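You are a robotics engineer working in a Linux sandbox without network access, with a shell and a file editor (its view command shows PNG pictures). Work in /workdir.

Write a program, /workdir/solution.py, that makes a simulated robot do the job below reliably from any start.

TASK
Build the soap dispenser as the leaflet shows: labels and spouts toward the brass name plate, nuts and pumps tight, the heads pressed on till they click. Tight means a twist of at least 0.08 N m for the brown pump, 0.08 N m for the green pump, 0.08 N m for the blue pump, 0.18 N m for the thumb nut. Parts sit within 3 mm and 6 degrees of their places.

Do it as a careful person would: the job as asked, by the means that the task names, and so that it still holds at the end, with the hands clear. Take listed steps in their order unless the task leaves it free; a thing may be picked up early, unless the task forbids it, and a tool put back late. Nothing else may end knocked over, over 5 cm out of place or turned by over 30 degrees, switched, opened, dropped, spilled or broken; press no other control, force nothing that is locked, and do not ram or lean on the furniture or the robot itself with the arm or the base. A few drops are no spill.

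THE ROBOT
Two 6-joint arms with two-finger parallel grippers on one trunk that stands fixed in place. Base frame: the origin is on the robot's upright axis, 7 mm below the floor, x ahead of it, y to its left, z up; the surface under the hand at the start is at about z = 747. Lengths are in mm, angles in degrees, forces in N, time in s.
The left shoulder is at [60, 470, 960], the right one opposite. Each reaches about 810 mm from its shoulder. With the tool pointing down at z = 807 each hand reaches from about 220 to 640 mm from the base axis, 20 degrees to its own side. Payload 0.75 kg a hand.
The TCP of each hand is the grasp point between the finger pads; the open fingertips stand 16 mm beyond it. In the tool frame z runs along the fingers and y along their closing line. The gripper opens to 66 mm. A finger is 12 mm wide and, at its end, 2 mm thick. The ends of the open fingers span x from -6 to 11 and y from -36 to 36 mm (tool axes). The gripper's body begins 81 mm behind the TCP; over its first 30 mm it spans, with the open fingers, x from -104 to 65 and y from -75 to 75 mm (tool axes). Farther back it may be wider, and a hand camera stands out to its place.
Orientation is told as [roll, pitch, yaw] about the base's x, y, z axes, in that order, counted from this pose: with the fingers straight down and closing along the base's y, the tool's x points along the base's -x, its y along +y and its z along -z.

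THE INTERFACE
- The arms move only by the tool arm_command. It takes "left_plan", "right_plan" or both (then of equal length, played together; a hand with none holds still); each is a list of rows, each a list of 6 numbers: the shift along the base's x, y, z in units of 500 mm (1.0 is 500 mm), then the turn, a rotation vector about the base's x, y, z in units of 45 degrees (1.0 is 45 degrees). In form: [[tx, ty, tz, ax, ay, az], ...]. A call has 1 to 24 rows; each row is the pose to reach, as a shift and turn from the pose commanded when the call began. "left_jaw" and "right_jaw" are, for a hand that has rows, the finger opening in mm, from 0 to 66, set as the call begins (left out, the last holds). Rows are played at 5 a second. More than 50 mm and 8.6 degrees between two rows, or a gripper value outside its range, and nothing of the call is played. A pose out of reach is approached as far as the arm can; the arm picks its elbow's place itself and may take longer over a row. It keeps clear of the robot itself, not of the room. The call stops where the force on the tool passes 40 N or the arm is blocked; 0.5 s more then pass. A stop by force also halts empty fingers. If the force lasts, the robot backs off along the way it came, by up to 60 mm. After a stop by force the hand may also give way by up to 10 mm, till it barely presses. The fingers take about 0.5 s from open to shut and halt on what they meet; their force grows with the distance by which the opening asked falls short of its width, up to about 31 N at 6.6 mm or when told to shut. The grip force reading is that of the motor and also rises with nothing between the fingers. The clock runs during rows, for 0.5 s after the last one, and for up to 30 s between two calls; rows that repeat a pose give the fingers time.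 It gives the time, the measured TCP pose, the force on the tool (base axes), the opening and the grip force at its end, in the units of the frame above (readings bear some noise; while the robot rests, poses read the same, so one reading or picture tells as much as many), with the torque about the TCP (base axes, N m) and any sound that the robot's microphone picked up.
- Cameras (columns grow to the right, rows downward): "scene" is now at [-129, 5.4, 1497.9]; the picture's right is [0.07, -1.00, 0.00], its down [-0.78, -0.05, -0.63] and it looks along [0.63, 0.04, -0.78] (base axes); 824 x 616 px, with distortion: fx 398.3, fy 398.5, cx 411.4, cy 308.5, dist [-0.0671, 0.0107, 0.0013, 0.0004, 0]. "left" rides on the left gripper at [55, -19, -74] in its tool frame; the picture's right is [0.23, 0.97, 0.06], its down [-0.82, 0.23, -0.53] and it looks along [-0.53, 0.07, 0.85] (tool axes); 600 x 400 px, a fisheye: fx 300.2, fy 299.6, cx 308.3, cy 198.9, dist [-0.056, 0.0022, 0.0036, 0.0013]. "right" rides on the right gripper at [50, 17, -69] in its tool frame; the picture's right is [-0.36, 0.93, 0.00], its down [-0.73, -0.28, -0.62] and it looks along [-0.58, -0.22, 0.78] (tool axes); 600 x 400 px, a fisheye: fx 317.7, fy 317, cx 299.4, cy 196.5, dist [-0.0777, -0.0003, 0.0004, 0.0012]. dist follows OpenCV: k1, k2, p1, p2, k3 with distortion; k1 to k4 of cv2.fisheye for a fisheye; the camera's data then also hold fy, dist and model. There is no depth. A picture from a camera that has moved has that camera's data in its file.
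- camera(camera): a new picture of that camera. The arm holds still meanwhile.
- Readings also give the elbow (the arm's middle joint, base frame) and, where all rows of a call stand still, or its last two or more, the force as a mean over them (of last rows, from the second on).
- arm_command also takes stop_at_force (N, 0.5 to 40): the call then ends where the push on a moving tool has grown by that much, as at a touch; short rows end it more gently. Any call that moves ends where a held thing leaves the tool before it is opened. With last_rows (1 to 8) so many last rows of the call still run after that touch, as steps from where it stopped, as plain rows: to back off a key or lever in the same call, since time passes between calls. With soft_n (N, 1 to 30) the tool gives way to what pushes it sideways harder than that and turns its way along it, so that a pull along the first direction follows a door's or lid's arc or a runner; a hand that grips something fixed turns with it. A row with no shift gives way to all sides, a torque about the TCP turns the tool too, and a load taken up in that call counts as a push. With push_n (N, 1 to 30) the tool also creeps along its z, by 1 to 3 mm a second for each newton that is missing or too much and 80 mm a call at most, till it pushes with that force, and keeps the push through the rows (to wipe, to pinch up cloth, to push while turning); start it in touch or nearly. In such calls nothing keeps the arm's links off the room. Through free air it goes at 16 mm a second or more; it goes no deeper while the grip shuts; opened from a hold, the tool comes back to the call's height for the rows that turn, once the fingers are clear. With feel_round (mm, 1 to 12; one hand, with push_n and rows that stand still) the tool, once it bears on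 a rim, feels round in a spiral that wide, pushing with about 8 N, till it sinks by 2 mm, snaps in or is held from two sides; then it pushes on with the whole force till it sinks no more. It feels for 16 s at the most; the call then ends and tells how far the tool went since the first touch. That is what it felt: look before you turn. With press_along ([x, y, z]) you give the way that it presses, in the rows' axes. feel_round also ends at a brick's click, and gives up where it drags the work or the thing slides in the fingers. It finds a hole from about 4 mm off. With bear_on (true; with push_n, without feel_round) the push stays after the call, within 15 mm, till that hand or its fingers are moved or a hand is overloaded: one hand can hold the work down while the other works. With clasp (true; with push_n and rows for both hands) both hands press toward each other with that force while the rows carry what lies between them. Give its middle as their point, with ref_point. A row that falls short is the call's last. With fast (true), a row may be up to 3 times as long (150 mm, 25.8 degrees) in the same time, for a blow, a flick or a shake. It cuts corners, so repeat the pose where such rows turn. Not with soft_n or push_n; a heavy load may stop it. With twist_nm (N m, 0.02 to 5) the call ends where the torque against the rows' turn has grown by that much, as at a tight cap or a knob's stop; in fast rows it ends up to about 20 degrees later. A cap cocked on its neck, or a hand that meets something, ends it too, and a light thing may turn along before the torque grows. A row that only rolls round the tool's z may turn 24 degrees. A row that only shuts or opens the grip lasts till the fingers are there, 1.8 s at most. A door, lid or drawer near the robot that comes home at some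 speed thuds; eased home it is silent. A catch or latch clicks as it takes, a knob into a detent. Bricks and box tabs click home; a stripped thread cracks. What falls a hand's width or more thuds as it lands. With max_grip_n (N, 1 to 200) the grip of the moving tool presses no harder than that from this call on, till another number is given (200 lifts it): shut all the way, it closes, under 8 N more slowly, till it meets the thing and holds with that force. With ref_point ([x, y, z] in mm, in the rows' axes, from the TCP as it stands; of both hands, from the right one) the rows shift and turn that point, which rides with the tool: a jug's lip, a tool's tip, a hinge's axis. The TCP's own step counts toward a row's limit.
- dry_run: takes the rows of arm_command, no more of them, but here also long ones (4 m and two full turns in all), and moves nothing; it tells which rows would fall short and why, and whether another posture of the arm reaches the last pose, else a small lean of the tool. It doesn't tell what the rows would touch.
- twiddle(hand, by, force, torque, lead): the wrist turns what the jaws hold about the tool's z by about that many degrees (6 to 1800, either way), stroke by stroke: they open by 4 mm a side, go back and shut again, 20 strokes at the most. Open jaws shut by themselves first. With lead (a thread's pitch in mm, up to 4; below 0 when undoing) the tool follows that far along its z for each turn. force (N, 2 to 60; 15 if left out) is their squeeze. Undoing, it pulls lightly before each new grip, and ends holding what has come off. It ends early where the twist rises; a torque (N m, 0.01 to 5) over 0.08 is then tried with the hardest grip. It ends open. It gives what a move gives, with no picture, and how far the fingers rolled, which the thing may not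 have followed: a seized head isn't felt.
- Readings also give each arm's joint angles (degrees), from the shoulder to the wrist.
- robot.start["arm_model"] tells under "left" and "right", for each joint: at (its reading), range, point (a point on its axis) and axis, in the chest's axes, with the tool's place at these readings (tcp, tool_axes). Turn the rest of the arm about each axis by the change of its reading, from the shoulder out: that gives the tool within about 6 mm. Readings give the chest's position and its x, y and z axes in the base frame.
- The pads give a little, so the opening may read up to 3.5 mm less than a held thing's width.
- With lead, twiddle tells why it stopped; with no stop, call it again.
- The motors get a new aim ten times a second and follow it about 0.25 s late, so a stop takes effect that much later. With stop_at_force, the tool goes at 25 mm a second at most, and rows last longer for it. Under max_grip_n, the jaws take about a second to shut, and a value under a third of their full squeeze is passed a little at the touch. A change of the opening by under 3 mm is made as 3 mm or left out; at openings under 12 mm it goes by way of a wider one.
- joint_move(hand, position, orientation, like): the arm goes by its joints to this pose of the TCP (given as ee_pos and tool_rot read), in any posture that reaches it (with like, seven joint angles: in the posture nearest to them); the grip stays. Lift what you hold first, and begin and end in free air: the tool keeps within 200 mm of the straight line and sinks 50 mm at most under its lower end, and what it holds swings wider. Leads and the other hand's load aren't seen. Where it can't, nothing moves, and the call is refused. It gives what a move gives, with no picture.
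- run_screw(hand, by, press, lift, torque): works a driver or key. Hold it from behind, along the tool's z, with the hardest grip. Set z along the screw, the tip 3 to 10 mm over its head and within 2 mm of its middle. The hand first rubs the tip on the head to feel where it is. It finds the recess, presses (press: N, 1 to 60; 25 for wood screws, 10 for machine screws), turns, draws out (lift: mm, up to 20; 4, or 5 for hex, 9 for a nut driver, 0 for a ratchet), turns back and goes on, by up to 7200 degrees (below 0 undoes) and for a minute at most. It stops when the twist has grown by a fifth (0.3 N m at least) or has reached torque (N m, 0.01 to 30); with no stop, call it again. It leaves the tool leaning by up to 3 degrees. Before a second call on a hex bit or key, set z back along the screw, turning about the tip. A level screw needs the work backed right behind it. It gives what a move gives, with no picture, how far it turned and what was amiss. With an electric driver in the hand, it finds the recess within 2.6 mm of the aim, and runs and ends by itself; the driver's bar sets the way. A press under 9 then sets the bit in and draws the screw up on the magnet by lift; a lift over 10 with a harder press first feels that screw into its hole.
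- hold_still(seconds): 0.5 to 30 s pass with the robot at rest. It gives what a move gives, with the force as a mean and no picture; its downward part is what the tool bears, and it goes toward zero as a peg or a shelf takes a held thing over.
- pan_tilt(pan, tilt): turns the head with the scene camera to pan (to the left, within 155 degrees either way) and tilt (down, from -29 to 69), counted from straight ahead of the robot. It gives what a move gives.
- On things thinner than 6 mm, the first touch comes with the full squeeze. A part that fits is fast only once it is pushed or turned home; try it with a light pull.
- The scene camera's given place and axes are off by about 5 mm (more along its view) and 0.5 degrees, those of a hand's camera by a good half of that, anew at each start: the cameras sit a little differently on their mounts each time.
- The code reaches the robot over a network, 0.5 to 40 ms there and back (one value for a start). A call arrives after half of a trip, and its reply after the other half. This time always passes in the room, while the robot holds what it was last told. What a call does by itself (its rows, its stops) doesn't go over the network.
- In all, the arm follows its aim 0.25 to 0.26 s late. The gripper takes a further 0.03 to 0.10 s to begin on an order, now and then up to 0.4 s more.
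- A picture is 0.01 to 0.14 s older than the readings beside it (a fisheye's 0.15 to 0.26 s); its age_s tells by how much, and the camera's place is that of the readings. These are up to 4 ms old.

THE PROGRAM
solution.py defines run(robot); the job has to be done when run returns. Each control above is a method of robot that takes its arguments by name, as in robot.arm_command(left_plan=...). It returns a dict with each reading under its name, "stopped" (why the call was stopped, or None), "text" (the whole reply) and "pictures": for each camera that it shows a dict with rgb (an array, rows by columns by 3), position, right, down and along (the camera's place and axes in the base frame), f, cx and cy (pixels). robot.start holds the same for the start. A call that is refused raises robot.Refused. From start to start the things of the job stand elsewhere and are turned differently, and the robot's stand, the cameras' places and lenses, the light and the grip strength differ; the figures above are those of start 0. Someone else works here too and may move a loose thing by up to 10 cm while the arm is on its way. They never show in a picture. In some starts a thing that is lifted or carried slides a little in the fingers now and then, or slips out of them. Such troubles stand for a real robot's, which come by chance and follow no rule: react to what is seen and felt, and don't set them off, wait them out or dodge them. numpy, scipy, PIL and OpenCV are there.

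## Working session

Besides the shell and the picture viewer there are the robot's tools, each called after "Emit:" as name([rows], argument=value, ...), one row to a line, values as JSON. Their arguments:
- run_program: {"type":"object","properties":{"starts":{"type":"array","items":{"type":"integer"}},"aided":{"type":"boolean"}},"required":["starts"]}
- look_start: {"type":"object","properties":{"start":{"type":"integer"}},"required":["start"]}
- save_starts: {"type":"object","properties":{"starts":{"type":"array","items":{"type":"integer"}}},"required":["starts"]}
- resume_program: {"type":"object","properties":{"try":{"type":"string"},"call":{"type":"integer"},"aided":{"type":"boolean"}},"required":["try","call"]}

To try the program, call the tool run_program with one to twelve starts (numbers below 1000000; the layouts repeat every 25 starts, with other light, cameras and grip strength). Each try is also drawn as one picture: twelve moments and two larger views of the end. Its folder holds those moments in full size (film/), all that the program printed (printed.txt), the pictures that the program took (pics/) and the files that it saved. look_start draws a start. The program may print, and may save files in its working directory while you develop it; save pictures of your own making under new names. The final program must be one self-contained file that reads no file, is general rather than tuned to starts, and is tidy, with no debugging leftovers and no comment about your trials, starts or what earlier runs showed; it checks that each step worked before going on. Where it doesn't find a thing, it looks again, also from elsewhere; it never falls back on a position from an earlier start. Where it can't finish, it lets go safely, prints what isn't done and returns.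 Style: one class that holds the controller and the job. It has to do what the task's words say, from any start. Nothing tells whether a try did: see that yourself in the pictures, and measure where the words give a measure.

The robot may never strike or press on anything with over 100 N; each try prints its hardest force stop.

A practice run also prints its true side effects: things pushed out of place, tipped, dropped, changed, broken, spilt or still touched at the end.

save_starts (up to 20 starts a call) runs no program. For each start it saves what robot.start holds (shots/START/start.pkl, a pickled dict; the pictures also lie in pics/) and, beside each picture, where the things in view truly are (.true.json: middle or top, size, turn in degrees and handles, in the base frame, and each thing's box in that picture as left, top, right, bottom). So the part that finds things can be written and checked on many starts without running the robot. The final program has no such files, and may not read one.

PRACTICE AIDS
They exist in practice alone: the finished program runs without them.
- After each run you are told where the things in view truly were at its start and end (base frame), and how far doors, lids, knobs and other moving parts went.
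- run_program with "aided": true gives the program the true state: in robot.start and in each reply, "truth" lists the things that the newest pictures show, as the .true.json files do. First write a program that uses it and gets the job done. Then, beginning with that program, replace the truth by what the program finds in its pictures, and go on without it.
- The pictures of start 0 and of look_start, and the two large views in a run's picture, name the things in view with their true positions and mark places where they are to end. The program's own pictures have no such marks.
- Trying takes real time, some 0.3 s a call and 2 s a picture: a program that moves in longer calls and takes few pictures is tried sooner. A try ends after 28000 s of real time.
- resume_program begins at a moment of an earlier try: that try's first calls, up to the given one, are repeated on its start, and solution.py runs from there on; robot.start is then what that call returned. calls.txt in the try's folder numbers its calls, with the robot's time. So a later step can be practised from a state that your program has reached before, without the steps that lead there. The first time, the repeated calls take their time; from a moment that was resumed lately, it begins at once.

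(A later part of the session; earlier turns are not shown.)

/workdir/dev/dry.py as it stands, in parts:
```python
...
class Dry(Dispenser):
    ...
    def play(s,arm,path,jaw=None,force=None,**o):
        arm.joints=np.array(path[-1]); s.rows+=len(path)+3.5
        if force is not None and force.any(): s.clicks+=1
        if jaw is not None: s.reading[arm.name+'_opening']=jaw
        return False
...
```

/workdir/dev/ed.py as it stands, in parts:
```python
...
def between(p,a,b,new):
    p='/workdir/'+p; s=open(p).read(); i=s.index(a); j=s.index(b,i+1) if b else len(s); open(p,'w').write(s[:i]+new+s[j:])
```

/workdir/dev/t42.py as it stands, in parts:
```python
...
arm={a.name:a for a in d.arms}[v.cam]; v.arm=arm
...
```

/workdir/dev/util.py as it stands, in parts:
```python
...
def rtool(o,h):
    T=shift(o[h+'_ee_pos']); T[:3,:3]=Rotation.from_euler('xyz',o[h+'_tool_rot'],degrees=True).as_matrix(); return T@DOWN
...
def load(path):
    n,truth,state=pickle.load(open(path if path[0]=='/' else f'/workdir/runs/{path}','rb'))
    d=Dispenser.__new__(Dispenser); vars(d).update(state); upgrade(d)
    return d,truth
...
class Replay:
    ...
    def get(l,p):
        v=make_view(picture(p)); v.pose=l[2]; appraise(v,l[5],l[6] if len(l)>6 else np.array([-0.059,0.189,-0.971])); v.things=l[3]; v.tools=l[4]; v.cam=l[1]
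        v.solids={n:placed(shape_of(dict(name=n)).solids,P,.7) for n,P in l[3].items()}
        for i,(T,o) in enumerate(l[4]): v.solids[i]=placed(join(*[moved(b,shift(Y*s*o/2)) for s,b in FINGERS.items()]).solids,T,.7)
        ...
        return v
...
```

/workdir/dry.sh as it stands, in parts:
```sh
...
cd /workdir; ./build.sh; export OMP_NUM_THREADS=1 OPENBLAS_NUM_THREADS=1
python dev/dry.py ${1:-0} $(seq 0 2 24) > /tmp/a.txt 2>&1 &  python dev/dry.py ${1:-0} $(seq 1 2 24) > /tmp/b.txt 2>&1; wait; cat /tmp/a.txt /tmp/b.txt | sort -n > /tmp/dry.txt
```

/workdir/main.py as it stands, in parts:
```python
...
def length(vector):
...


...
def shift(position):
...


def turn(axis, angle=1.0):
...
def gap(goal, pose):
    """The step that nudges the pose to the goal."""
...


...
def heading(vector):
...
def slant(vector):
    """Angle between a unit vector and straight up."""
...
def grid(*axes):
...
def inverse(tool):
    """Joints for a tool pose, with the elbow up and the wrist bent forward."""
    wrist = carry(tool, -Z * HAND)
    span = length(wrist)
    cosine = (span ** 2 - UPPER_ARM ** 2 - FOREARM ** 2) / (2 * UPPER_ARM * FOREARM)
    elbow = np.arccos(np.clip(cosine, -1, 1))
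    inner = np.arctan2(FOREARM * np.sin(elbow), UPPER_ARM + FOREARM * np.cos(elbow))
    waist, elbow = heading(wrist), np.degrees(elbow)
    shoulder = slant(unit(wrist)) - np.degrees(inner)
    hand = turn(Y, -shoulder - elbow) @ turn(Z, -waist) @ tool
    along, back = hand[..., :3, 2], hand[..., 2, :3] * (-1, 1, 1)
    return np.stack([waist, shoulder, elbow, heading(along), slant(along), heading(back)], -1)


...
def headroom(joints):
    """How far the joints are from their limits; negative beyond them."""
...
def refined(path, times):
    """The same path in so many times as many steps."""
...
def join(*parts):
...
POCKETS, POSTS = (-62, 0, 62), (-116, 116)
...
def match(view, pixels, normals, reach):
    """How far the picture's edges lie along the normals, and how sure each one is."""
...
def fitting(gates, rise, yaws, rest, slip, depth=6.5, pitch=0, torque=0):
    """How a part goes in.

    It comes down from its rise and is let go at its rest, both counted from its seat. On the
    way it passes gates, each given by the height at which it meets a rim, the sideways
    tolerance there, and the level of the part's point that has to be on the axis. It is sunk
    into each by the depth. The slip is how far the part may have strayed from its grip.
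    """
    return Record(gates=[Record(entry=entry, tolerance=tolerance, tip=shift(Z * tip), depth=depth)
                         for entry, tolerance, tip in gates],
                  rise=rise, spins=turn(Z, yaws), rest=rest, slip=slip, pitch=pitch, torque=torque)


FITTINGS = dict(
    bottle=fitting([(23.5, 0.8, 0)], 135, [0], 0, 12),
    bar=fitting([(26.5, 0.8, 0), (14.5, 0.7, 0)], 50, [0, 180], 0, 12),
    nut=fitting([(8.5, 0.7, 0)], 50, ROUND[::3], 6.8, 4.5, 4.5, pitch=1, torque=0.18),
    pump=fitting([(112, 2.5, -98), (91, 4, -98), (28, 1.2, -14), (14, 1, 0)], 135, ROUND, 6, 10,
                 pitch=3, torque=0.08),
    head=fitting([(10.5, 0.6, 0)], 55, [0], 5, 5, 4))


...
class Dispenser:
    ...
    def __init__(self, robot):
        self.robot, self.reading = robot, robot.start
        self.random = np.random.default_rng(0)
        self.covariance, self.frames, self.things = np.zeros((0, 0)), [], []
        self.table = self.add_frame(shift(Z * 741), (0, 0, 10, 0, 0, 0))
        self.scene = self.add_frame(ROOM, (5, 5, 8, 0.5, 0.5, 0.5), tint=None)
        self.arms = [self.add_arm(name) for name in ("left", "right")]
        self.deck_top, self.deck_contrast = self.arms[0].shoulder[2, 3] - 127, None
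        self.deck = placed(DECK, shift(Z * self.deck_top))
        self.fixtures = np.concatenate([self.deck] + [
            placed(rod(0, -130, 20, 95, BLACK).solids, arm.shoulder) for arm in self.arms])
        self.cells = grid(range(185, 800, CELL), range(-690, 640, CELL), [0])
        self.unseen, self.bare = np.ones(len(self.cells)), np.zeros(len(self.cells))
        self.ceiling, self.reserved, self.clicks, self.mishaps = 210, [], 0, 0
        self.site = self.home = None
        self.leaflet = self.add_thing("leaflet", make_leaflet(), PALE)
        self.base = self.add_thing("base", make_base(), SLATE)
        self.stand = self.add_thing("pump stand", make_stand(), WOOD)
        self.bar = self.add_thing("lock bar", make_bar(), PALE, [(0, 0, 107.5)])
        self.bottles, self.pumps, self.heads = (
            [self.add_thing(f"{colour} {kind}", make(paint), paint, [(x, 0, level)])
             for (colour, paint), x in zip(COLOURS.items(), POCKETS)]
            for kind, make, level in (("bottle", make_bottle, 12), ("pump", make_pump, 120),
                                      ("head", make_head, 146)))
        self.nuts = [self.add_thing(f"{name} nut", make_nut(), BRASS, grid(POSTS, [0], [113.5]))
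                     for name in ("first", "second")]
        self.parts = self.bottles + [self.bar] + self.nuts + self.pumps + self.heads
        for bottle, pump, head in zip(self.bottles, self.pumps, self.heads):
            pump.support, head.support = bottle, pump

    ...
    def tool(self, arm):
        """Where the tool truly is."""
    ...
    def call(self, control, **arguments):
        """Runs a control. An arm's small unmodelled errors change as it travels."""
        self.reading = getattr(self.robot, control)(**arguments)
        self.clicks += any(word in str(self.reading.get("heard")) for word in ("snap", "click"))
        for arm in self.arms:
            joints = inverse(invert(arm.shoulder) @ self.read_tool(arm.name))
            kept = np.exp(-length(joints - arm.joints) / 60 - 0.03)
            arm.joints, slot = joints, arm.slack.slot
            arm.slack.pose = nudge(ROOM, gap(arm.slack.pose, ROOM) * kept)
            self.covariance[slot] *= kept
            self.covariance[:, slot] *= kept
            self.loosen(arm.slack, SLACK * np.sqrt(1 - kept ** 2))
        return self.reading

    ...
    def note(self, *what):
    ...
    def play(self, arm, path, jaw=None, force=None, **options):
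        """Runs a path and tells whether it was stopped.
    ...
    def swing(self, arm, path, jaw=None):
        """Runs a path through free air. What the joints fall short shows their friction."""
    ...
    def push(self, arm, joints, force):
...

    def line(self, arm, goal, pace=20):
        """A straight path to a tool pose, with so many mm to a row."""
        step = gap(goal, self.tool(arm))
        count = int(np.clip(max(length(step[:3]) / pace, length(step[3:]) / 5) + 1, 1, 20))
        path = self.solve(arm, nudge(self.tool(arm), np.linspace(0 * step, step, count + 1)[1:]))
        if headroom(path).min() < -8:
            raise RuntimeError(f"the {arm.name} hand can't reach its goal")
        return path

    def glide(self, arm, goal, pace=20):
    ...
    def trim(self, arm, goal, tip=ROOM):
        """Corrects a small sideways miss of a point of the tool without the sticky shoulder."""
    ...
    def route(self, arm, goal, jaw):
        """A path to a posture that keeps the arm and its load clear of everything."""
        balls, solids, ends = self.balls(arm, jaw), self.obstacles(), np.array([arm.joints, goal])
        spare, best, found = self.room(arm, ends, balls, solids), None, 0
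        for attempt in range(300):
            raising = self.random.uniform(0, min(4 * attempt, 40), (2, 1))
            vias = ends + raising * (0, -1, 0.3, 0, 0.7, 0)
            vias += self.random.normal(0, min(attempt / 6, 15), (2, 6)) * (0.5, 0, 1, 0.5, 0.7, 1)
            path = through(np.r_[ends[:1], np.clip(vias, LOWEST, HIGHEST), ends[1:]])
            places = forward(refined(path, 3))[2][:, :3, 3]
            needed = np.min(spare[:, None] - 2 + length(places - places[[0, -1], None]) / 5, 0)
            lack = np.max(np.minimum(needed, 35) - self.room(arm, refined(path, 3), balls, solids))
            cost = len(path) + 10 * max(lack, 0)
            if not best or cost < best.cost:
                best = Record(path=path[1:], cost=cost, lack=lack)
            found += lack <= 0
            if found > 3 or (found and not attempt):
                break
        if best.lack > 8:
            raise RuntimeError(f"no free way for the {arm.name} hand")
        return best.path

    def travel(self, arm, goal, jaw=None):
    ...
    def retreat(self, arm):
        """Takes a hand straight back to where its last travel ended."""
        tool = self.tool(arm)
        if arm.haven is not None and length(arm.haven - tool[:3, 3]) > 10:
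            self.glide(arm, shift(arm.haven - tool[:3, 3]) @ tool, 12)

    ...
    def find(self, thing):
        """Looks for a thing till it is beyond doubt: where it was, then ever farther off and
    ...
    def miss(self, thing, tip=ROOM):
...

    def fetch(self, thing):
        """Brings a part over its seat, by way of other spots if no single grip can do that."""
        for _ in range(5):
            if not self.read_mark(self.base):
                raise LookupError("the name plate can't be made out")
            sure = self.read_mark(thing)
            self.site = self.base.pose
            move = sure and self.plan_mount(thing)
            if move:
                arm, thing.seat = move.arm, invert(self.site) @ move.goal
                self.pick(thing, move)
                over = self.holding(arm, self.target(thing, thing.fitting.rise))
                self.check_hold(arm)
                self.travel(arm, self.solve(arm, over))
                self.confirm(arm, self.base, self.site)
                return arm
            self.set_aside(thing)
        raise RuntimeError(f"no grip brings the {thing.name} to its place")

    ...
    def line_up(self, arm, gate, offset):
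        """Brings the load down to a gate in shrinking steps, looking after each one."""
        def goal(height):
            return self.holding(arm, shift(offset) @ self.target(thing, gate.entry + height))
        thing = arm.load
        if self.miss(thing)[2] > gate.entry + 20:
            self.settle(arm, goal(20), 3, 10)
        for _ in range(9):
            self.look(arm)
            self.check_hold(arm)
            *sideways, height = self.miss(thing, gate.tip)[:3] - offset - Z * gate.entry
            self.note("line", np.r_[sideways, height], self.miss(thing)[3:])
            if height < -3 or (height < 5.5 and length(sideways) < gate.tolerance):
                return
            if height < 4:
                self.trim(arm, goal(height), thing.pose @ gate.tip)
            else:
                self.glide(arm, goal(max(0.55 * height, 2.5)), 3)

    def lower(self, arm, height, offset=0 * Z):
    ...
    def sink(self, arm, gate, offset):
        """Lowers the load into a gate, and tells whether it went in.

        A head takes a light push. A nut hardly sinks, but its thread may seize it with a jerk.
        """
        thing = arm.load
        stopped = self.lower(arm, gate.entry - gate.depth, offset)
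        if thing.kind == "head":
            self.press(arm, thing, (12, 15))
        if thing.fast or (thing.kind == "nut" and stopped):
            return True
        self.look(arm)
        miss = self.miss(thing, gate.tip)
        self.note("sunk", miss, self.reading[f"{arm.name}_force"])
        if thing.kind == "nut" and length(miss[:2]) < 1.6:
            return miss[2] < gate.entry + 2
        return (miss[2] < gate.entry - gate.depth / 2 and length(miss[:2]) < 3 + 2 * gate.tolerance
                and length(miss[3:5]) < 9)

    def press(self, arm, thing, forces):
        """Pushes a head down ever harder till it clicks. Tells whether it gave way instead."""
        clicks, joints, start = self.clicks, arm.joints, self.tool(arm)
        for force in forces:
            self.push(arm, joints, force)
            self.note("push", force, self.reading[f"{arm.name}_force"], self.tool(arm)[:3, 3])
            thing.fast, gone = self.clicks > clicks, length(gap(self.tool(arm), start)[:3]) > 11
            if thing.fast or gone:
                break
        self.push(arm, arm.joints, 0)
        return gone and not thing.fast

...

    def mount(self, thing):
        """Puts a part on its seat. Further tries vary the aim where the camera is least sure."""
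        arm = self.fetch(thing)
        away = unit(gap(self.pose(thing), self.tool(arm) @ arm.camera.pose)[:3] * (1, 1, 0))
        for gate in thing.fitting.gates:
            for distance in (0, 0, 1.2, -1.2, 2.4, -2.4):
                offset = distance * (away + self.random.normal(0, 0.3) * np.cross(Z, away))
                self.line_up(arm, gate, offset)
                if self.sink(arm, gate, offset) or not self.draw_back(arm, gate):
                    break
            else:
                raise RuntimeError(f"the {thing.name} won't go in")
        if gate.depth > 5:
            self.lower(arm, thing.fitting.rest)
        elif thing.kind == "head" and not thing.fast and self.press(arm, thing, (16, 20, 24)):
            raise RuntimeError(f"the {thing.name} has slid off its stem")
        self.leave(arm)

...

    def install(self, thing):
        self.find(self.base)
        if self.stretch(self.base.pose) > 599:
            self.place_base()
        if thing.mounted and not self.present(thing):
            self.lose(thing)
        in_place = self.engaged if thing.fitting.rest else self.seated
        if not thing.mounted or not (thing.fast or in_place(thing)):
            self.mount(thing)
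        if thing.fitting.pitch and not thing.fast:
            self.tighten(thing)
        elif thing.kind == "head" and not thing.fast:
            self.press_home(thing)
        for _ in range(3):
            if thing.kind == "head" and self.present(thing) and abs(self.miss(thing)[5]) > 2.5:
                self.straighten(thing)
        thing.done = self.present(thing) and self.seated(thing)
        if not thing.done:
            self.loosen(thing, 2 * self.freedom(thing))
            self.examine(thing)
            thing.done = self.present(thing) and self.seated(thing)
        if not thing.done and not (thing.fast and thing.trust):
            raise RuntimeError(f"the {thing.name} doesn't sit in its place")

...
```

```bash
cd /workdir && ./lq 044_start92 290 330 | cut -c1-150;  ./lq 044_start97 365 430 | cut -c1-150; ./pt 044_start77 'blue head' | tail -22 | cut -c1-120
```

```text
[295] gripped first nut 24.4 [-0.18 0.22 -0.54 0.06 0.13 -0.47]
[303] jump pump stand [142.5 3.55 1.73 0.67 0.1 -0.63 2.99]
[303] line [ 2.34 1.77 21.34] [-0.12 -0.13 0.3 ]
[303] truly [-2.55 1.35 29.36 0. -0. ]
[305] jump pump stand [74.01 -2. -1.41 -0.75 -0.24 0.27 -1.87]
[305] line [0.09 0.38 8.86] [ 0.3 0.1 -0.27]
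[305] truly [-1.23 -0.46 16.34 1. 0. ]
[307] line [-1.35 -2.11 0.93] [-0.54 0.21 -0.03]
[307] truly [ 1.88 -1.03 8.33 1. 0. ]
[308] arm_command stopped: stopped in row 2 (right hand): the force on the tool passed its limit at 40 N (the readings are from after the stop)
Trouble: the right arm was stopped: stopped in row 2 (right hand): the force on the tool passed its limit at 40 N (the readings are from after the sto
[308] TROUBLE swing < trim < line_up < mount < install
[324] stroke 6.8 157.8 False [ 0.14 -0.24 7.31 -0.76 -0.12 1.23] 25.1
[365] seated blue bottle [-0.34 0.17 0.52 0. 0.23 -1.98] 54 87
[365] truly [0.25 0.34 0.87 0. 1.34]
[365] BEGIN lock bar t 624.0
[365] move lock bar left 1.8 [415.33 84.46 847.16] 40 1.0 [ 0. 0. 70.]
[372] gripped lock bar 39.3 [-0.21 0.21 -0.62 0.04 0.1 0.05]
[379] line [ 2.33 -2.7 23.79] [-0.71 0.22 -0.32]
[379] truly [ 0.96 3.2 50.51 0. -0.58]
[381] line [ 2.91 -0.83 14.21] [-0.4 -0.21 0.21]
[381] truly [-0.46 1.81 41.51 0. 0.45]
[383] line [-0.14 -0.15 4.37] [ 0.2 -0.02 0. ]
[383] truly [ 1.66 -0.28 31.5 1. 0.46]
[385] sunk [-0.98 -0.28 16.99 0.19 -0.02 0.07] [1.2, -0.6, 1.7]
[385] truly [ 1.63 -0.26 17.5 1. 0.49]
[386] odd brown bottle 53
[386] line [-1. -0.22 2.37] [ 0.16 -0.04 0.09]
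[386] truly [ 1.63 -0.28 17.5 1. 0.51]
[388] line [-0.81 0.03 1.06] [ 0.21 0.03 -0.01]
[388] truly [ 1.63 -0.28 16.5 1. 0.53]
[390] line [-0.26 -0.12 1.16] [ 0.12 -0.04 0.13]
[390] truly [ 0.91 0.41 16.5 1. 0.55]
[392] slid lock bar 5.3
[392] jump base [46.41 -2.49 -1.56 -1.35 -0.93 1.38 -0.28]
[392] odd base 43
[392] sunk [ 1.09 -1.67 6.75 -2.44 2.55 0.3 ] [1.2, -1.6, 2.7]
[392] truly [0.89 1.84 7.5 3. 0.71]
[396] jump lock bar [75.19 1.74 -1.8 6.57 -1.63 2.01 0.61]
[396] odd lock bar 39
[396] odd lock bar 24
[396] seated lock bar [ 0.83 -1.52 8.5 -1.08 1.24 0.59] 68 91
[396] truly [0.9 1.83 7.5 4. 0.57]
[398] jump lock bar [33.41 -0.34 -0.95 -1.52 1.03 2.93 -0.14]
[398] odd lock bar 33
[398] seated lock bar [ 0.46 -2.49 7.6 -0.82 2.41 0.83] 70 91
[398] truly [0.92 1.84 7.5 4. 0.44]
Trouble: the lock bar doesn't sit in its place
[398] TROUBLE install
[401] jump lock bar [21.41 0.04 -0.17 -0.56 1.45 2.2 -0.33]
[401] odd lock bar 21
[401] seated lock bar [ 0.52 -2.65 7.17 -0.23 3.42 0.64] 72 91
[401] truly [0.93 1.84 7.5 4. 0.35]
[401] move lock bar left 1.8 [415.68 84.34 846.97] 40 20.8 [ 0. 0. 50.]
[410] gripped lock bar 39.3 [-0.21 -0.31 0.57 0.19 0.06 0.33]
[418] line [-0.12 -1. 22.5 ] [-0.33 -0.4 0.02]
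[418] truly [ 1.01 0.3 49.5 0. -0.59]
[420] jump base [25.19 -0.86 0.22 0.09 0.87 0.26 0.66]
[420] line [-0.11 2.27 7.92] [ 0. 0.04 -0.96]
[420] truly [-0.44 -1.1 35.5 1. -1.19]
[422] line [-1.34 1.63 -0.06] [0.49 0.71 0.17]
[422] truly [ 0.96 -1.09 27.5 2. -0.14]
[424] line [-0.3 0.09 -0.05] [ 0.2 0.32 -0.24]
[424] truly [ 0.96 0.32 27.5 1. -0.26]
[426] slid lock bar 2.0
[426] sunk [ 1.9 -1.79 20.62 -2.89 2.22 0.22] [1.6, -0.6, 6.1]
[426] truly [ 0.96 3.17 21.51 6. -0.17]
[427] line [ 1.96 -1.75 5.89] [-2.89 2.28 0.31]
[427] truly [ 0.95 3.17 21.51 6. -0.1 ]
[429] slid lock bar 6.3
[429] line [ 1.71 -0.51 4.33] [-4.97 4.77 0.45]
[429] truly [ 0.23 2.47 19.51 7. -0.05]
[986] line [-1.41 -0.17 10.02] [-0.09 0.02 0.23]
[986] truly [ 2.1 -0.16 17.99 0. 0.32]
[988] line [-0.17 -0.04 8.26] [ 0.01 -0.15 0.02]
[988] truly [ 0.11 -0.62 16.99 0. -0.67]
[990] line [0.45 0.41 3.91] [-0.01 -0.14 -0.12]
[990] truly [ 0.11 -0.6 12.99 0. -0.66]
[992] line [-0.44 -0.13 0.41] [ 0.02 0.3 -0.01]
[992] truly [ 1.33 0.12 8.99 1. -0.65]
[994] push 12 [-2.5, -1.8, 6.8] [326.99 78.87 908.6 ]
[995] push 15 [-5.0, -5.3, 7.7] [326.56 78.58 907.92]
[997] odd blue pump 28
[997] sunk [-1.29 -1.74 7.72 -1.27 0.24 0.58] [-3.0, -4.5, -3.9]
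[997] truly [2.61 1.79 5.99 1. 0.33]
[998] push 16 [8.6, 16.1, 13.1] [324.77 78.2 907.77]
[999] push 20 [5.7, 12.0, 15.5] [324.77 78.1 907.27]
[1000] heard: snap
[1000] push 24 [0.0, 2.7, 15.1] [325.28 76.66 904.11]
[1004] seated blue head [ 0.01 0.96 0.7 -0.28 -0.12 0.43] 56 66
[1004] truly [-0.08 -0.62 -0.01 4. 0.32]
The dispenser is built.
[1011] VERDICT 12 done worst [1.51 4.01] bH:[-0.08 -0.69 -0.01 4. 0.24]
calls 1011 real 2151 sim 1550.0 cpu 230
```

```bash
cd /workdir && for r in runs/039_* runs/043_* runs/044_*; do r=$(basename $r); echo -n "$r "; ./lq $r | awk '/BEGIN/{k=$4} /pulled/{p[k]++} /sunk/{s[k]++} END{for(k in s) printf "%s %d/%d  ", k, p[k], s[k]; print ""}'; done; ./lq 044_start97 429 470 | cut -c1-120
```

```text
039_start27 nut 0/2  pump 1/10  head 0/3  bottle 1/4  bar 0/2  
039_start28 nut 0/2  pump 0/9  head 0/3  bottle 0/3  bar 0/2  
039_start30 nut 0/2  pump 4/5  bottle 0/3  bar 0/2  
039_start31 
039_start32 nut 0/2  pump 0/9  head 0/1  bottle 2/5  bar 0/2  
039_start33 nut 1/3  pump 13/26  head 1/3  bottle 0/3  bar 0/2  
039_start35 nut 0/2  pump 0/9  head 1/1  bottle 1/4  bar 0/2  
039_start41 nut 0/2  pump 3/12  head 0/2  bottle 0/3  bar 0/2  
039_start42 nut 0/2  pump 4/13  head 0/1  bottle 0/3  bar 0/2  
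039_start47 nut 0/2  pump 0/9  bottle 1/4  bar 0/2  
039_start49 nut 0/2  pump 0/12  head 0/2  bottle 2/5  bar 0/2  
039_start61 nut 0/2  pump 0/9  head 0/1  bottle 0/3  bar 0/2  
043_start50 nut 0/1  bottle 0/3  bar 0/2  
043_start51 nut 0/1  pump 3/15  head 0/3  bottle 0/3  bar 0/2  
043_start54 nut 0/2  pump 0/12  head 0/3  bottle 0/3  bar 0/2  
043_start59 nut 0/2  pump 0/12  head 0/3  bottle 0/3  bar 0/2  
043_start62 nut 0/2  pump 0/12  head 0/3  bottle 0/3  bar 0/2  
043_start63 nut 0/1  pump 0/12  head 0/3  bottle 1/4  bar 0/2  
043_start64 nut 0/2  pump 0/12  head 0/3  bottle 0/3  bar 0/2  
043_start65 nut 0/2  pump 1/13  head 1/3  bottle 0/3  bar 0/2  
043_start68 nut 2/3  pump 0/12  head 0/3  bottle 0/3  bar 0/2  
043_start69 bottle 0/3  
043_start71 nut 0/2  bottle 3/6  bar 0/2  
043_start73 nut 0/2  pump 0/12  head 0/3  bottle 0/3  bar 0/2  
044_start77 nut 0/2  pump 1/13  head 0/3  bottle 0/3  bar 0/2  
044_start78 nut 0/2  pump 1/13  head 0/3  bottle 1/4  bar 0/2  
044_start80 nut 0/2  pump 0/12  head 0/3  bottle 0/3  bar 0/2  
044_start81 nut 0/2  pump 0/12  head 0/3  bottle 0/3  bar 0/2  
044_start82 nut 0/2  pump 0/12  head 0/3  bottle 0/3  bar 0/2  
044_start83 nut 0/2  pump 0/12  head 0/3  bottle 0/3  bar 0/2  
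044_start85 nut 1/2  pump 0/12  head 0/3  bottle 0/3  bar 0/2  
044_start86 nut 0/2  pump 0/12  head 0/3  bottle 0/3  bar 0/2  
044_start91 nut 0/1  pump 0/12  head 0/3  bottle 0/3  bar 0/2  
044_start92 nut 1/2  pump 0/12  head 0/3  bottle 0/3  bar 1/3  
044_start96 nut 0/2  pump 1/13  head 0/3  bottle 1/4  bar 3/7  
044_start97 nut 0/2  pump 0/12  head 0/3  bottle 0/3  bar 0/4  
[429] slid lock bar 6.3
[429] line [ 1.71 -0.51 4.33] [-4.97 4.77 0.45]
[429] truly [ 0.23 2.47 19.51 7. -0.05]
[431] slid lock bar 8.4
[431] line [ 1.63 -0.85 5.15] [-4.78 4.29 0.41]
[431] truly [ 0.23 2.46 20.51 7. 0.05]
[433] slid lock bar 5.1
[433] odd blue bottle 91
[433] line [-1.33 1.25 -0.03] [-2.26 2.74 -0.52]
[433] truly [ 1.63 -1.77 14.49 4. -0.93]
[435] line [-1.59 1.42 -2.24] [-0.71 1.66 -0.5 ]
[435] truly [ 1.62 -1.76 12.49 2. -0.9 ]
[437] line [-0.57 0.4 -2.48] [-0.73 0.93 0.21]
[437] truly [ 1.62 -0.35 12.5 2. 0.1 ]
[439] sunk [ 0.15 -0.2 6.62 0.19 0.07 0.02] [2.4, -0.2, 1.8]
[439] truly [1.61 1.07 7.5 1. 0.11]
[443] seated lock bar [ 0.07 -0.4 -0.47 -0.04 -0.15 -0.12] 77 91
[443] truly [1.59 1.09 0.5 0. 0.05]
[443] BEGIN first nut t 716.5
[443] move first nut left 3.1 [333.48 0.92 853.18] 26 9.2 [ 0. 0. 70.]
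[450] gripped first nut 24.9 [ 0.64 -0.13 0.23 0.06 0.04 0.25]
[460] line [ 2.21 -1.54 18.89] [-0.05 -0.22 0.11]
[460] truly [ 0.17 3.05 28.32 0. 0. ]
[462] line [ 0.15 -0.24 8.97] [ 0.01 -0.13 0.11]
[462] truly [ 0.87 1.01 18.32 0. 0. ]
[464] line [0.86 1.72 1.86] [ 0.19 0.09 -0.07]
[464] truly [-1.26 0.34 11.33 0. -0. ]
[466] slid first nut 4.2
[466] odd lock bar 29
[466] line [ 0.47 0.99 -0.32] [ 1.97 -6.07 0.15]
[466] truly [ 0.15 -1.05 8.32 7. -0. ]
[468] odd lock bar 30
[468] line [ 0.33 0.78 -2.65] [ 0.7 -3.53 0.25]
[468] truly [ 0.15 -1.04 6.32 0. 0. ]
[470] line [ 0.32 -0.39 -2.57] [ 0.09 -1.87 0.44]
[470] truly [ 0.15 -1.02 6.32 0. -0. ]
```

```bash
cd /workdir && python - <<'E'
import pickle,glob
import numpy as np
for r in sorted(glob.glob('runs/04[34]_*')+glob.glob('runs/039_*')):
    L=pickle.load(open(r+'/log.pkl','rb')); T={}
    for l in L:
        for t in l[3].get('truth',[]): T[t['name']]=t
    print(r[5:],*[f"{k}:"+','.join(str(int(t['tilt'])) for n,t in T.items() if n.endswith(k)) for k in ('bottle','bar','nut','pump','head')])
print(t)
L=pickle.load(open('runs/044_start77/log.pkl','rb'))
for l in L[990:]:
    if l[1]=='camera': print(l[0],[(t['centre'],t['tilt'],t['yaw']) for t in l[3]['truth'] if t['name'] in('blue pump head','blue pump')])
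E
```

```text
039_start27 bottle:0,0,0 bar:0 nut:0 pump:0,0,0 head:1,0,1
039_start28 bottle:0,0,0 bar:0 nut:0 pump:0,0,0 head:0,0,0
039_start30 bottle:103,103,103 bar:103 nut:103 pump:61,90,90 head:0,0,0
039_start31 bottle:0,0,0 bar:0 nut:0 pump:90,90,90 head:0,0,0
039_start32 bottle:0,0,0 bar:0 nut:0 pump:0,0,0 head:0,0,1
039_start33 bottle:0,0,0 bar:0 nut:0 pump:0,0,0 head:1,0,0
039_start35 bottle:0,0,0 bar:0 nut:0 pump:0,0,0 head:90,0,0
039_start41 bottle:0,0,0 bar:0 nut:0 pump:0,0,0 head:0,0,3
039_start42 bottle:0,0,0 bar:0 nut:0 pump:0,0,0 head:0,0,2
039_start47 bottle:0,0,0 bar:0 nut:0 pump:0,0,0 head:1,1,1
039_start49 bottle:0,0,0 bar:0 nut:0 pump:0,0,0 head:0,0,0
039_start61 bottle:0,0,0 bar:0 nut:0 pump:0,0,0 head:2,1,0
043_start50 bottle:0,0,0 bar:0 nut:0 pump:90,90,90 head:0,0,0
043_start51 bottle:0,0,0 bar:0 nut:0 pump:0,0,0 head:2,1,1
043_start54 bottle:0,0,0 bar:0 nut:0 pump:0,0,0 head:0,0,3
043_start59 bottle:0,0,0 bar:0 nut:0 pump:0,0,0 head:0,0,3
043_start62 bottle:0,0,0 bar:0 nut:0 pump:0,0,0 head:0,1,0
043_start63 bottle:0,0,0 bar:0 nut:0 pump:0,0,0 head:0,0,3
043_start64 bottle:0,0,0 bar:0 nut:0 pump:0,0,0 head:0,1,0
043_start65 bottle:0,0,0 bar:0 nut:0 pump:0,0,0 head:0,1,90
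043_start68 bottle:0,0,0 bar:0 nut:0 pump:0,0,0 head:0,1,2
043_start69 bottle:0,0,0 bar:0 nut:0 pump:90,90,90 head:0,0,0
043_start71 bottle:0,0,0 bar:0 nut:0 pump:90,90,90 head:0,0,0
043_start73 bottle:0,0,0 bar:0 nut:0 pump:0,0,0 head:0,1,1
044_start77 bottle:0,0,0 bar:0 nut:0 pump:0,0,0 head:1,2,4
044_start78 bottle:0,0,0 bar:0 nut:0 pump:0,0,0 head:0,0,0
044_start80 bottle:0,0,0 bar:0 nut:0 pump:0,0,0 head:1,2,2
044_start81 bottle:0,0,0 bar:0 nut:0 pump:0,0,0 head:0,0,0
044_start82 bottle:0,0,0 bar:0 nut:0 pump:0,0,0 head:0,0,0
044_start83 bottle:0,0,0 bar:0 nut:0 pump:0,0,0 head:0,2,1
044_start85 bottle:0,0,0 bar:0 nut:0 pump:0,0,0 head:0,0,0
044_start86 bottle:0,0,0 bar:0 nut:0 pump:0,0,0 head:1,0,2
044_start91 bottle:0,0,0 bar:0 nut:0 pump:0,0,0 head:2,1,1
044_start92 bottle:0,0,0 bar:0 nut:0 pump:0,0,0 head:0,1,0
044_start96 bottle:0,0,0 bar:0 nut:0 pump:0,0,0 head:0,0,0
044_start97 bottle:0,0,0 bar:0 nut:0 pump:0,0,0 head:0,1,2
{'name': 'bar rest', 'centre': [315.0, 221.0, 749.0], 'size': [172.0, 70.0, 14.0], 'yaw': -83.0, 'tilt': 0, 'foot_top_z': [742.0, 756.0]}
992 [([326.0, 88.0, 830.0], 0, -173.0), ([322.0, 98.0, 906.0], 1, -166.0)]
997 [([325.0, 86.0, 831.0], 2, -171.0), ([321.0, 96.0, 903.0], 1, -165.0)]
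1004 [([326.0, 87.0, 830.0], 0, -171.0), ([323.0, 99.0, 897.0], 4, -165.0)]
1007 [([326.0, 87.0, 830.0], 0, -171.0), ([323.0, 99.0, 897.0], 4, -165.0)]
1010 [([326.0, 87.0, 830.0], 0, -171.0), ([323.0, 99.0, 897.0], 4, -165.0)]
1011 [([326.0, 87.0, 830.0], 0, -171.0), ([323.0, 99.0, 897.0], 4, -165.0)]
```

```bash
cd /workdir && cat > dev/t49.py <<'E'
from util import *
import re
# lateral drift of the tool (radial, tangential, z) from the last line-up look to each push
for r in sys.argv[1:]:
    L={l[0]:l for l in pickle.load(open(r+'/log.pkl','rb'))}; out=[]
    for ln in open(r+'/dev.txt'):
        m=re.match(r'\[(\d+)\] (line|push|seated|BEGIN)(.*)',ln)
        if not m: continue
        n=int(m[1])
        if m[2]=='line': n0=n; out=[]
        if m[2]=='push':
            h='left' if 'left_plan' in L[n][2] else 'right'; p0=np.array(L[n0][3][h+'_ee_pos']); p=np.array(L[n][3][h+'_ee_pos'])
            R=turn(Z,heading(p0-(60,470 if h=='left' else -470,0)))[:3,:3]; d=(p-p0)@R; a=gap(rtool(L[n][3],h),rtool(L[n0][3],h))[3:]@R
            out.append(f'{m[3].split()[0]}:{d[0]:.1f},{d[1]:.1f},{d[2]:.1f}'); tilt=slant(-rtool(L[n][3],h)[:3,2])
        if m[2]=='seated' and out:
            t=[t['tilt'] for t in L[n][3]['truth'] if t['name']==m[3].split()[0]+' pump head']
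            print(r[5:],f'{tilt:.0f}',t,f'a{a[0]:.1f},{a[1]:.1f}',' '.join(out[:6])); out=[]
E
python dev/t49.py runs/044_*
```

```text
Traceback (most recent call last):
  File "/workdir/dev/t49.py", line 12, in <module>
    h='left' if 'left_plan' in L[n][2] else 'right'; p0=np.array(L[n0][3][h+'_ee_pos']); p=np.array(L[n][3][h+'_ee_pos'])
                                                                 ~~~~~~~~^^^^^^^^^^^^^
KeyError: 'left_ee_pos'
```

```bash
cd /workdir && python - <<'E'
import pickle
L=pickle.load(open('runs/044_start77/log.pkl','rb'))
print([ (l[1],list(l[3])) for l in L if l[1]=='camera'][0])
E
sed -i "s/if m\[2\]=='line': n0=n;/if m[2]=='line': n0=max(k for k in L if k<n and L[k][1]!='camera');/" dev/t49.py; python dev/t49.py runs/044_*
```

```text
('camera', ['stopped', 'text', 'taken', 'truth'])
044_start77 33 [2] a0.5,0.2 12:-0.6,-0.1,-5.6 15:-0.6,0.0,-6.1 16:-1.1,-0.0,-6.9 20:-1.8,0.5,-10.4
044_start77 27 [2] a-0.6,1.6 12:-2.5,0.2,-6.7 15:-2.8,0.3,-6.8 16:-4.1,1.2,-7.0 20:-4.1,1.3,-7.5 24:-5.6,0.1,-10.8
044_start77 28 [4] a-1.7,1.8 12:-1.1,-1.1,-3.0 15:-1.6,-0.8,-3.7 16:-3.1,0.8,-4.0 20:-3.2,0.8,-4.5 24:-4.2,-0.3,-7.7
044_start78 3 [0] a-16.4,8.6 12:-0.9,0.0,-2.9 15:-1.1,0.1,-3.3 16:-1.0,0.1,-3.9 20:-1.2,0.2,-4.3 24:-1.9,0.3,-5.1 12:-1.4,0.9,12.5
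044_start78 10 [0] a-1.0,-0.2 12:0.8,-0.4,-6.2 15:0.4,0.0,-7.1 16:0.2,-0.2,-7.7 20:0.1,-0.2,-8.1 24:-0.7,-0.4,-11.9
044_start78 3 [0] a0.7,-1.4 12:-0.9,0.7,-6.1 15:-0.7,0.9,-6.6 16:-0.6,0.8,-7.2 20:-0.8,0.9,-7.4 24:-1.2,0.9,-8.1 12:1.0,1.2,9.7
044_start80 35 [3] a2.6,-0.4 12:-0.6,1.0,-3.9 15:-0.5,0.9,-4.3 16:-0.7,0.8,-4.9 20:-0.7,0.5,-5.8 24:-1.0,0.7,-9.1
044_start80 26 [3] a-1.0,1.0 12:-1.7,-0.3,-5.9 15:-2.6,-0.8,-6.9 16:-3.9,-1.1,-7.7 20:-4.7,-1.6,-8.3 24:-5.3,-1.2,-11.7
044_start80 10 [2] a0.4,1.2 12:-0.4,-0.1,-5.1 15:-0.4,-0.0,-5.1 16:-1.1,0.3,-4.9 20:-1.0,-0.1,-5.8 24:-1.1,-0.2,-9.7
044_start81 8 [1] a0.5,-0.0 12:0.4,-0.2,-8.6 15:0.1,-0.1,-8.9 16:0.1,-0.0,-9.2 20:-0.0,-0.1,-9.8 24:-1.9,-0.5,-13.4
044_start81 2 [0] a-5.5,24.4 12:0.2,-0.4,-5.7 15:0.1,-0.2,-6.1 16:-0.8,-0.2,-6.6 20:-1.3,-0.1,-6.9 24:-2.1,-0.4,-7.4 12:3.8,0.8,9.8
044_start81 1 [0] a1.8,0.4 12:-0.8,-0.3,-2.8 15:-0.7,-0.2,-3.5 16:-0.7,-0.6,-4.3 20:-0.2,-0.5,-5.0 24:-0.4,-0.5,-5.5 12:25.5,-506.4,-134.1
044_start82 2 [0] a0.2,-0.2 12:-0.3,-0.1,-4.0 15:-1.0,-0.0,-4.5 16:-1.3,-0.1,-4.9 20:-1.6,0.0,-5.0 24:-1.8,-0.2,-5.6 12:-0.4,-1.2,12.4
044_start82 1 [0] a0.1,-0.4 12:1.1,-0.3,-7.3 15:1.1,-0.2,-7.3 16:1.2,-0.5,-8.0 20:0.2,-0.5,-12.1
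044_start82 10 [0] a-0.1,-0.2 12:0.4,-0.5,-2.0 15:0.6,-0.4,-3.6 16:0.8,-0.5,-4.1 20:0.8,-0.6,-4.1 24:0.6,-0.7,-8.2
044_start83 1 [0] a-19.8,19.5 12:-0.6,-0.1,-6.0 15:-0.9,-0.1,-6.3 16:-1.3,-0.2,-7.0 20:-1.6,-0.1,-7.5 24:-2.1,-0.3,-7.8 12:3.5,1.6,12.7
044_start83 15 [3] a-0.1,0.7 12:0.4,-0.1,-5.0 15:-0.8,-0.1,-6.5 16:-0.8,-0.0,-6.6 20:-1.1,-0.2,-7.1 24:-2.5,-0.2,-10.3
044_start83 2 [1] a0.4,-0.9 12:0.3,0.1,-4.0 15:-0.1,0.1,-4.2 16:-0.7,-0.1,-4.8 20:-0.7,-0.1,-4.9 24:-1.0,-0.2,-5.7 12:2.4,0.6,11.4
044_start85 2 [0] a-0.1,0.9 12:-0.5,-0.5,-4.8 15:-0.7,-0.5,-5.2 16:-1.5,-0.8,-5.2 20:-1.4,-0.8,-6.0 24:-2.1,-0.7,-6.7 12:-1.2,0.3,11.4
044_start85 2 [0] a-2.5,-0.6 12:0.8,0.0,-9.1 15:0.7,0.1,-9.1 16:0.6,-0.1,-9.6 20:0.1,-0.0,-10.0 24:0.0,-0.2,-10.6 12:-24.1,-518.8,-135.2
044_start86 29 [1] a2.0,0.3 12:0.2,1.0,-4.5 15:-0.3,0.7,-6.1 16:0.6,0.9,-6.6 20:-0.2,0.6,-7.4 24:-0.7,0.4,-10.8
044_start86 25 [1] a-0.6,-0.3 12:1.2,-0.0,-5.5 15:1.2,-0.2,-5.5 16:2.3,-0.2,-6.1 20:1.9,-0.5,-10.1
044_start86 10 [2] a0.5,1.2 12:-1.4,0.3,-3.7 15:-1.8,0.4,-4.7 16:-2.1,0.3,-5.2 20:-2.4,0.5,-5.6 24:-2.6,0.2,-9.8
044_start91 16 [3] a-0.1,1.3 12:-0.8,-0.1,-7.9 15:-0.8,-0.3,-8.0 16:-1.3,0.5,-8.4 20:-1.7,0.5,-8.9 24:-3.5,0.5,-12.5
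044_start91 3 [1] a12.8,13.7 12:-0.1,-0.1,-9.0 15:-0.6,-0.1,-9.5 16:-0.6,0.1,-10.2 20:-1.4,0.3,-10.8 24:-1.6,0.3,-11.3 12:2.8,-0.5,4.3
044_start91 3 [1] a3.6,-1.0 12:-1.8,-0.3,-7.3 15:-1.9,-0.3,-7.4 16:-3.2,0.9,-7.4 20:-3.9,1.4,-8.2 24:-3.7,1.4,-8.8 12:-9.3,-448.1,-131.2
044_start92 4 [0] a0.4,-0.9 12:1.4,0.4,-3.0 15:1.3,0.2,-4.1 16:1.1,0.4,-4.9 20:0.9,-0.2,-5.7 24:0.8,-0.2,-6.1 12:-1.4,0.1,10.4
044_start92 29 [1] a0.2,-0.3 12:0.3,0.2,-7.7 15:0.6,-0.1,-9.2 16:0.4,-0.0,-9.4 20:-0.3,-0.2,-13.2
044_start92 2 [0] a0.8,-0.1 12:-1.6,0.4,-1.2 15:-2.0,0.3,-1.7 16:-2.2,1.4,-3.3 20:-2.2,1.5,-3.5 24:-2.4,1.6,-4.9 12:0.6,1.7,11.3
044_start96 4 [0] a1.9,-3.9 12:-0.6,0.1,-0.8 15:-0.7,0.1,-0.9 16:-1.1,-0.2,-1.4 20:-1.3,-0.3,-1.7 24:-1.8,-0.3,-2.3 12:-63.4,-489.7,-130.4
044_start96 10 [0] a0.9,0.5 12:-0.7,0.2,-4.4 15:-0.7,0.2,-4.8 16:-0.9,-0.1,-5.3 20:-1.1,-0.1,-6.1 24:-1.2,0.2,-10.2
044_start96 4 [0] a-0.2,0.1 12:0.1,0.6,-4.1 15:0.1,0.7,-4.9 16:-0.1,0.7,-5.3 20:-0.6,0.7,-6.3 24:-0.7,0.5,-6.9 12:-0.2,0.8,10.5
044_start97 1 [1] a0.8,0.6 12:2.4,-0.5,-1.9 15:1.0,-0.4,-4.5 16:2.7,-0.4,-4.1 20:2.1,-0.4,-5.0 24:1.7,0.0,-5.7 12:0.0,-0.8,12.0
044_start97 1 [1] a-0.1,-0.1 12:1.1,0.2,-8.9 15:1.1,0.2,-8.9 16:0.6,0.3,-9.3 20:0.5,0.2,-9.9 24:0.4,0.3,-10.2 12:-1.3,0.0,6.4
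044_start97 17 [2] a-0.6,1.1 12:-1.3,-0.1,-7.9 15:-1.4,0.1,-8.0 16:-2.3,-0.0,-8.5 20:-2.5,-0.1,-8.8 24:-2.4,-0.4,-12.4
```

```bash
cd /workdir && ./e <<'E'
# click
sub('src/50_state.py','''        self.ceiling, self.reserved, self.clicks, self.mishaps = 210, [], 0, 0
        self.site = self.home = None
''','''        self.ceiling, self.reserved, self.mishaps = 210, [], 0
        self.site = self.home = self.current = None
''')
sub('src/50_state.py','''        self.clicks += any(word in str(self.reading.get("heard")) for word in ("snap", "click"))
''','''        if any(word in str(self.reading.get("heard")) for word in ("snap", "click")):
            for head in self.heads:
                head.fast |= head is self.current
''')
sub('src/50_state.py','''"""Runs a control. An arm's small unmodelled errors change as it travels."""''','''"""Runs a control and listens. An arm's small unmodelled errors change as it travels."""''')
between('src/80_job.py','''        clicks, joints, start = self.clicks''','''    def mount(self, thing):''','''        joints, start = arm.joints, self.tool(arm)
        for force in forces:
            self.push(arm, joints, force)
            self.note("push", force, self.reading[f"{arm.name}_force"], self.tool(arm)[:3, 3])
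            gone = length(gap(self.tool(arm), start)[:3]) > 11
            if thing.fast or gone:
                break
        self.push(arm, arm.joints, 0)
        return gone and not thing.fast

    def draw_back(self, arm, gate):
        """Lifts the load out of a gate, and tells whether it came. A caught nut doesn't."""
        before, nut = self.tool(arm), arm.load.kind == "nut"
        lift = 11 if nut else 8 + max(gate.entry - self.miss(arm.load)[2], 0)
        self.play(arm, self.line(arm, shift(lift * Z) @ before, 3))
        self.note("pulled", gap(self.tool(arm), before), self.reading[f"{arm.name}_force"])
        caught = nut and length(gap(self.tool(arm), before)[:3] * (0.7, 0.7, 1)) < 3.5
        if caught:
            self.push(arm, arm.joints, 0)
        return not caught

''')
sub('src/80_job.py','''        elif thing.kind == "head" and not thing.fast and self.press(arm, thing, (16, 20, 24)):
            raise RuntimeError(f"the {thing.name} has slid off its stem")
''','')
sub('src/80_job.py','''    def install(self, thing):
        self.find(self.base)
''','''    def install(self, thing):
        self.current = thing
        self.find(self.base)
''')
# gates
between('src/40_hand.py','''    It comes down from its rise''','''FITTINGS = dict(''','''    It comes down from its rise and is let go at its rest, both counted from its seat. On the
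    way it passes gates, each given by the height at which it meets a rim, the sideways
    tolerance there, and the x and z of the part's points that have to be in line. It is sunk
    into each by the depth. The slip is how far the part may have strayed from its grip.
    """
    gates = [Record(entry=entry, tolerance=tolerance, tips=shift(grid(x, [0], [z])), depth=depth)
             for entry, tolerance, x, z in gates]
    return Record(gates=gates, rise=rise, spins=turn(Z, yaws), rest=rest, slip=slip, pitch=pitch,
                  torque=torque)


''')
s=open('src/40_hand.py').read(); s=s[:s.index('FITTINGS = dict(')]+'''FITTINGS = dict(
    bottle=fitting([(23.5, 0.8, 0, 0)], 135, [0], 0, 12),
    bar=fitting([(26.5, 0.9, POCKETS, 0), (14.5, 0.9, POSTS, 0)], 50, [0, 180], 0, 12),
    nut=fitting([(8.5, 0.7, 0, 0)], 50, ROUND[::3], 6.8, 4.5, 4.5, pitch=1, torque=0.18),
    pump=fitting([(112, 2.5, 0, -98), (91, 4, 0, -98), (28, 1.2, 0, -14), (14, 1, 0, 0)],
                 135, ROUND, 6, 10, pitch=3, torque=0.08),
    head=fitting([(10.5, 0.6, 0, 0)], 55, [0], 5, 5, 4))
'''
open('src/40_hand.py','w').write(s)
sub('src/80_job.py','''    def fetch(self, thing):''','''    def lead(self, thing, gate, offset=0):
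        """How far a part's worst point is beside a gate, and how high above it."""
        misses = np.array([self.miss(thing, tip)[:3] - offset for tip in gate.tips])
        return length(misses[:, :2]).max(), misses[:, 2].max() - gate.entry

    def fetch(self, thing):''')
between('src/80_job.py','''            *sideways, height = self.miss''','''            else:
                self.glide(arm, goal(max''','''            sideways, height = self.lead(thing, gate, offset)
            self.note("line", np.r_[sideways, height], self.miss(thing, gate.tips.mean(0)))
            if height < -3 or (height < 5.5 and sideways < gate.tolerance):
                return
            if height < 4:
                self.trim(arm, goal(height), thing.pose @ gate.tips.mean(0))
''')
between('src/80_job.py','''        miss = self.miss(thing, gate.tip)
''','''    def press(self''','''        sideways, height = self.lead(thing, gate)
        self.note("sunk", np.r_[sideways, height], self.miss(thing), self.reading[f"{arm.name}_force"])
        if thing.kind == "nut" and sideways < 1.6:
            return height < 2
        return (height < -gate.depth / 2 and sideways < 3 + 2 * gate.tolerance
                and length(self.miss(thing)[3:5]) < 9)

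''')
# retreat
sub('src/10_geometry.py','np.arccos(np.clip(cosine, -1, 1))','np.arccos(np.clip(cosine, -1, 0.996))')
sub('src/60_moving.py','''    def line(self, arm, goal, pace=20):
        """A straight path to a tool pose, with so many mm to a row."""''','''    def line(self, arm, goal, pace=20, excess=8):
        """A straight path to a tool pose, with so many mm to a row."""''')
sub('src/60_moving.py','if headroom(path).min() < -8:','if headroom(path).min() < -excess:')
sub('src/60_moving.py','''self.glide(arm, shift(arm.haven - tool[:3, 3]) @ tool, 12)''','''self.swing(arm, self.line(arm, shift(arm.haven - tool[:3, 3]) @ tool, 12, excess=13))''')
sub('src/60_moving.py','''        return best.path
''','''        return refined(best.path, 2 if arm.load is self.stand else 1)[1:]
''')
sub('src/60_moving.py','Record(path=path[1:], cost','Record(path=path, cost')
sub('dev/dry.py','if force is not None and force.any(): s.clicks+=1','if force is not None and force[2]<-16 and s.current.kind=="head": s.current.fast=True')
E
./build.sh; grep -n 'clicks\|gate.tip\b' main.py; cat dev/t42.py; ./lg 043_start50 305 350 | cut -c1-150
```

```text
2037:        """Pushes a head down ever harder till it clicks. Tells whether it gave way instead."""
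from util import *
# t42 run checkpoint call name [held]
run,cp,n,name=sys.argv[1],sys.argv[2],int(sys.argv[3]),sys.argv[4]; held=len(sys.argv)>5
d,_=load(f'{run}/{cp}.pkl'); L=looks(run); v=L[n](); prev=L[max(k for k in L if k<n)]()
log=pickle.load(open(f'/workdir/runs/{run}/log.pkl','rb'))
d.reading=[l[3] for l in log if l[0]<n and l[1]!='camera'][-1]
arm={a.name:a for a in d.arms}[v.cam]; v.arm=arm
for a,(T,o) in zip(d.arms,v.tools):
    a.joints=inverse(invert(a.shoulder)@d.read_tool(a.name)); a.slack.pose=invert(a.root.pose@forward(a.joints+a.bias)[2])@T
arm.camera.pose=invert(d.tool(arm))@v.pose
t=[t for t in d.things if t.name==name][0]
d.base.pose=v.things['base']
for u in d.things:
    u.pose=invert(d.parent(u))@v.things[u.name]
if held:
    d.assume(t,arm.camera.pose@invert(prev.pose)@prev.things[name],(0.8,0.3,0.8,0.7,1,0.7),hand=arm); arm.load=t; arm.sighted=None
d.aim(v); d.screen(v); P=d.pose(t); t0=time.process_time(); s=d.follow(v,t); t.fit=s.fit
print(s.fit,s.share,gap(s.pose,P),gap(d.pose(t),P),time.process_time()-t0)
cv2.imwrite(f'/workdir/v/w{n}.png',overlay(d,v,1.2))
[308] left lf:89 base:65 bar:84 rB:79 gB:74 bB:69 gP:66 rH:73 bH:75 1N:15
[311] left base:53 bar:81 rB:74 gB:74 1N:17
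Trouble: the grip missed the first nut
[313] TROUBLE shut < tighten < install
[313] checkpoint trouble313
[317] left base:63 bar:79 rB:78 gB:80 1N:?18
[319] left base:58 bar:74 rB:58 gB:62 bB:71 bP:55 1N:?14
[321] left lf:75 base:68 bar:75 rB:82 gB:77 bB:71 1N:?11
[323] left lf:74 base:66 bar:73 rB:78 gB:69 rP:52 rH:66 1N:?7
[325] left lf:77 base:65 st:53 bar:71 rB:72 gB:66 bB:78 rP:62 rH:72 bH:70 1N:?16
[327] seek first nut [203. 211. 756.] [43 42 26 0 90]
[327] seek first nut [217. 213. 756.] [47 32 25 0 90]
[327] seek first nut [203. 210. 756.] [49 29 25 0 90]
[327] seek first nut [205. 216. 756.] [58 31 30 0 90]
[327] seek first nut [214. 203. 756.] [56 29 28 0 90]
[327] seek first nut [209. 211. 743.] [53 32 30 0 0]
[327] left lf:60 base:66 st:56 bar:73 rP:69 rH:70 gH:60 bH:73 1N:?0 2N:89
[329] jump base [38.5 0.23 2.43 0.62 1.4 -0.24 0.25]
[329] odd base 38
[329] left lf:85 base:61 bar:81 rB:71 gB:81 bP:69 rH:69 gH:72 1N:?0 2N:85
[332] scene lf:87 base:71 st:62 bar:74 rB:89 gB:87 bB:84 rP:71 gP:75 bP:69 rH:72 gH:76 bH:74 1N:?0 2N:90
[335] seek first nut [208. 212. 743.] [53 99 42 0 0]
[335] seek first nut [205. 215. 755.] [59 99 43 0 90]
[335] seek first nut [211. 202. 755.] [57 99 42 0 90]
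[335] seek first nut [205. 215. 755.] [58 99 43 0 90]
[335] seek first nut [205. 215. 755.] [58 99 43 0 90]
[335] seek first nut [204. 215. 755.] [59 99 44 0 90]
[335] right lf:74 base:73 bar:81 rB:83 gB:86 bB:87 bP:68 rH:67 1N:60
[338] seek first nut [205. 216. 755.] [59 99 47 0 90]
[338] seek first nut [208. 211. 743.] [55 99 46 0 0]
[338] seek first nut [210. 202. 755.] [61 99 48 0 90]
[338] seek first nut [205. 216. 755.] [63 99 50 0 90]
[338] seek first nut [205. 216. 755.] [60 99 47 0 90]
[338] seek first nut [205. 216. 755.] [59 99 47 0 90]
[338] seek first nut [208. 213. 741.] [60 99 45 0 7]
[338] seek first nut [203. 212. 748.] [57 99 40 0 76]
[338] seek first nut [206. 213. 763.] [58 99 41 0 94]
[338] seek first nut [205. 215. 757.] [61 99 43 0 93]
[338] seek first nut [206. 211. 746.] [59 99 44 0 21]
[338] seek first nut [214. 214. 746.] [63 99 47 0 59]
[338] right lf:80 base:74 bar:86 rB:61 1N:61
[342] left lf:87
[345] left base:60 bar:52 rB:66 gB:71 gP:23 1N:72
Trouble: the first nut can't be moved
[345] TROUBLE set_aside < fetch < mount < install
[345] checkpoint trouble345
[348] left base:63 bar:49 rB:61 gB:71 gP:20 1N:75
Trouble: the first nut can't be moved
[348] TROUBLE set_aside < fetch < mount < install
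[348] checkpoint trouble348
```

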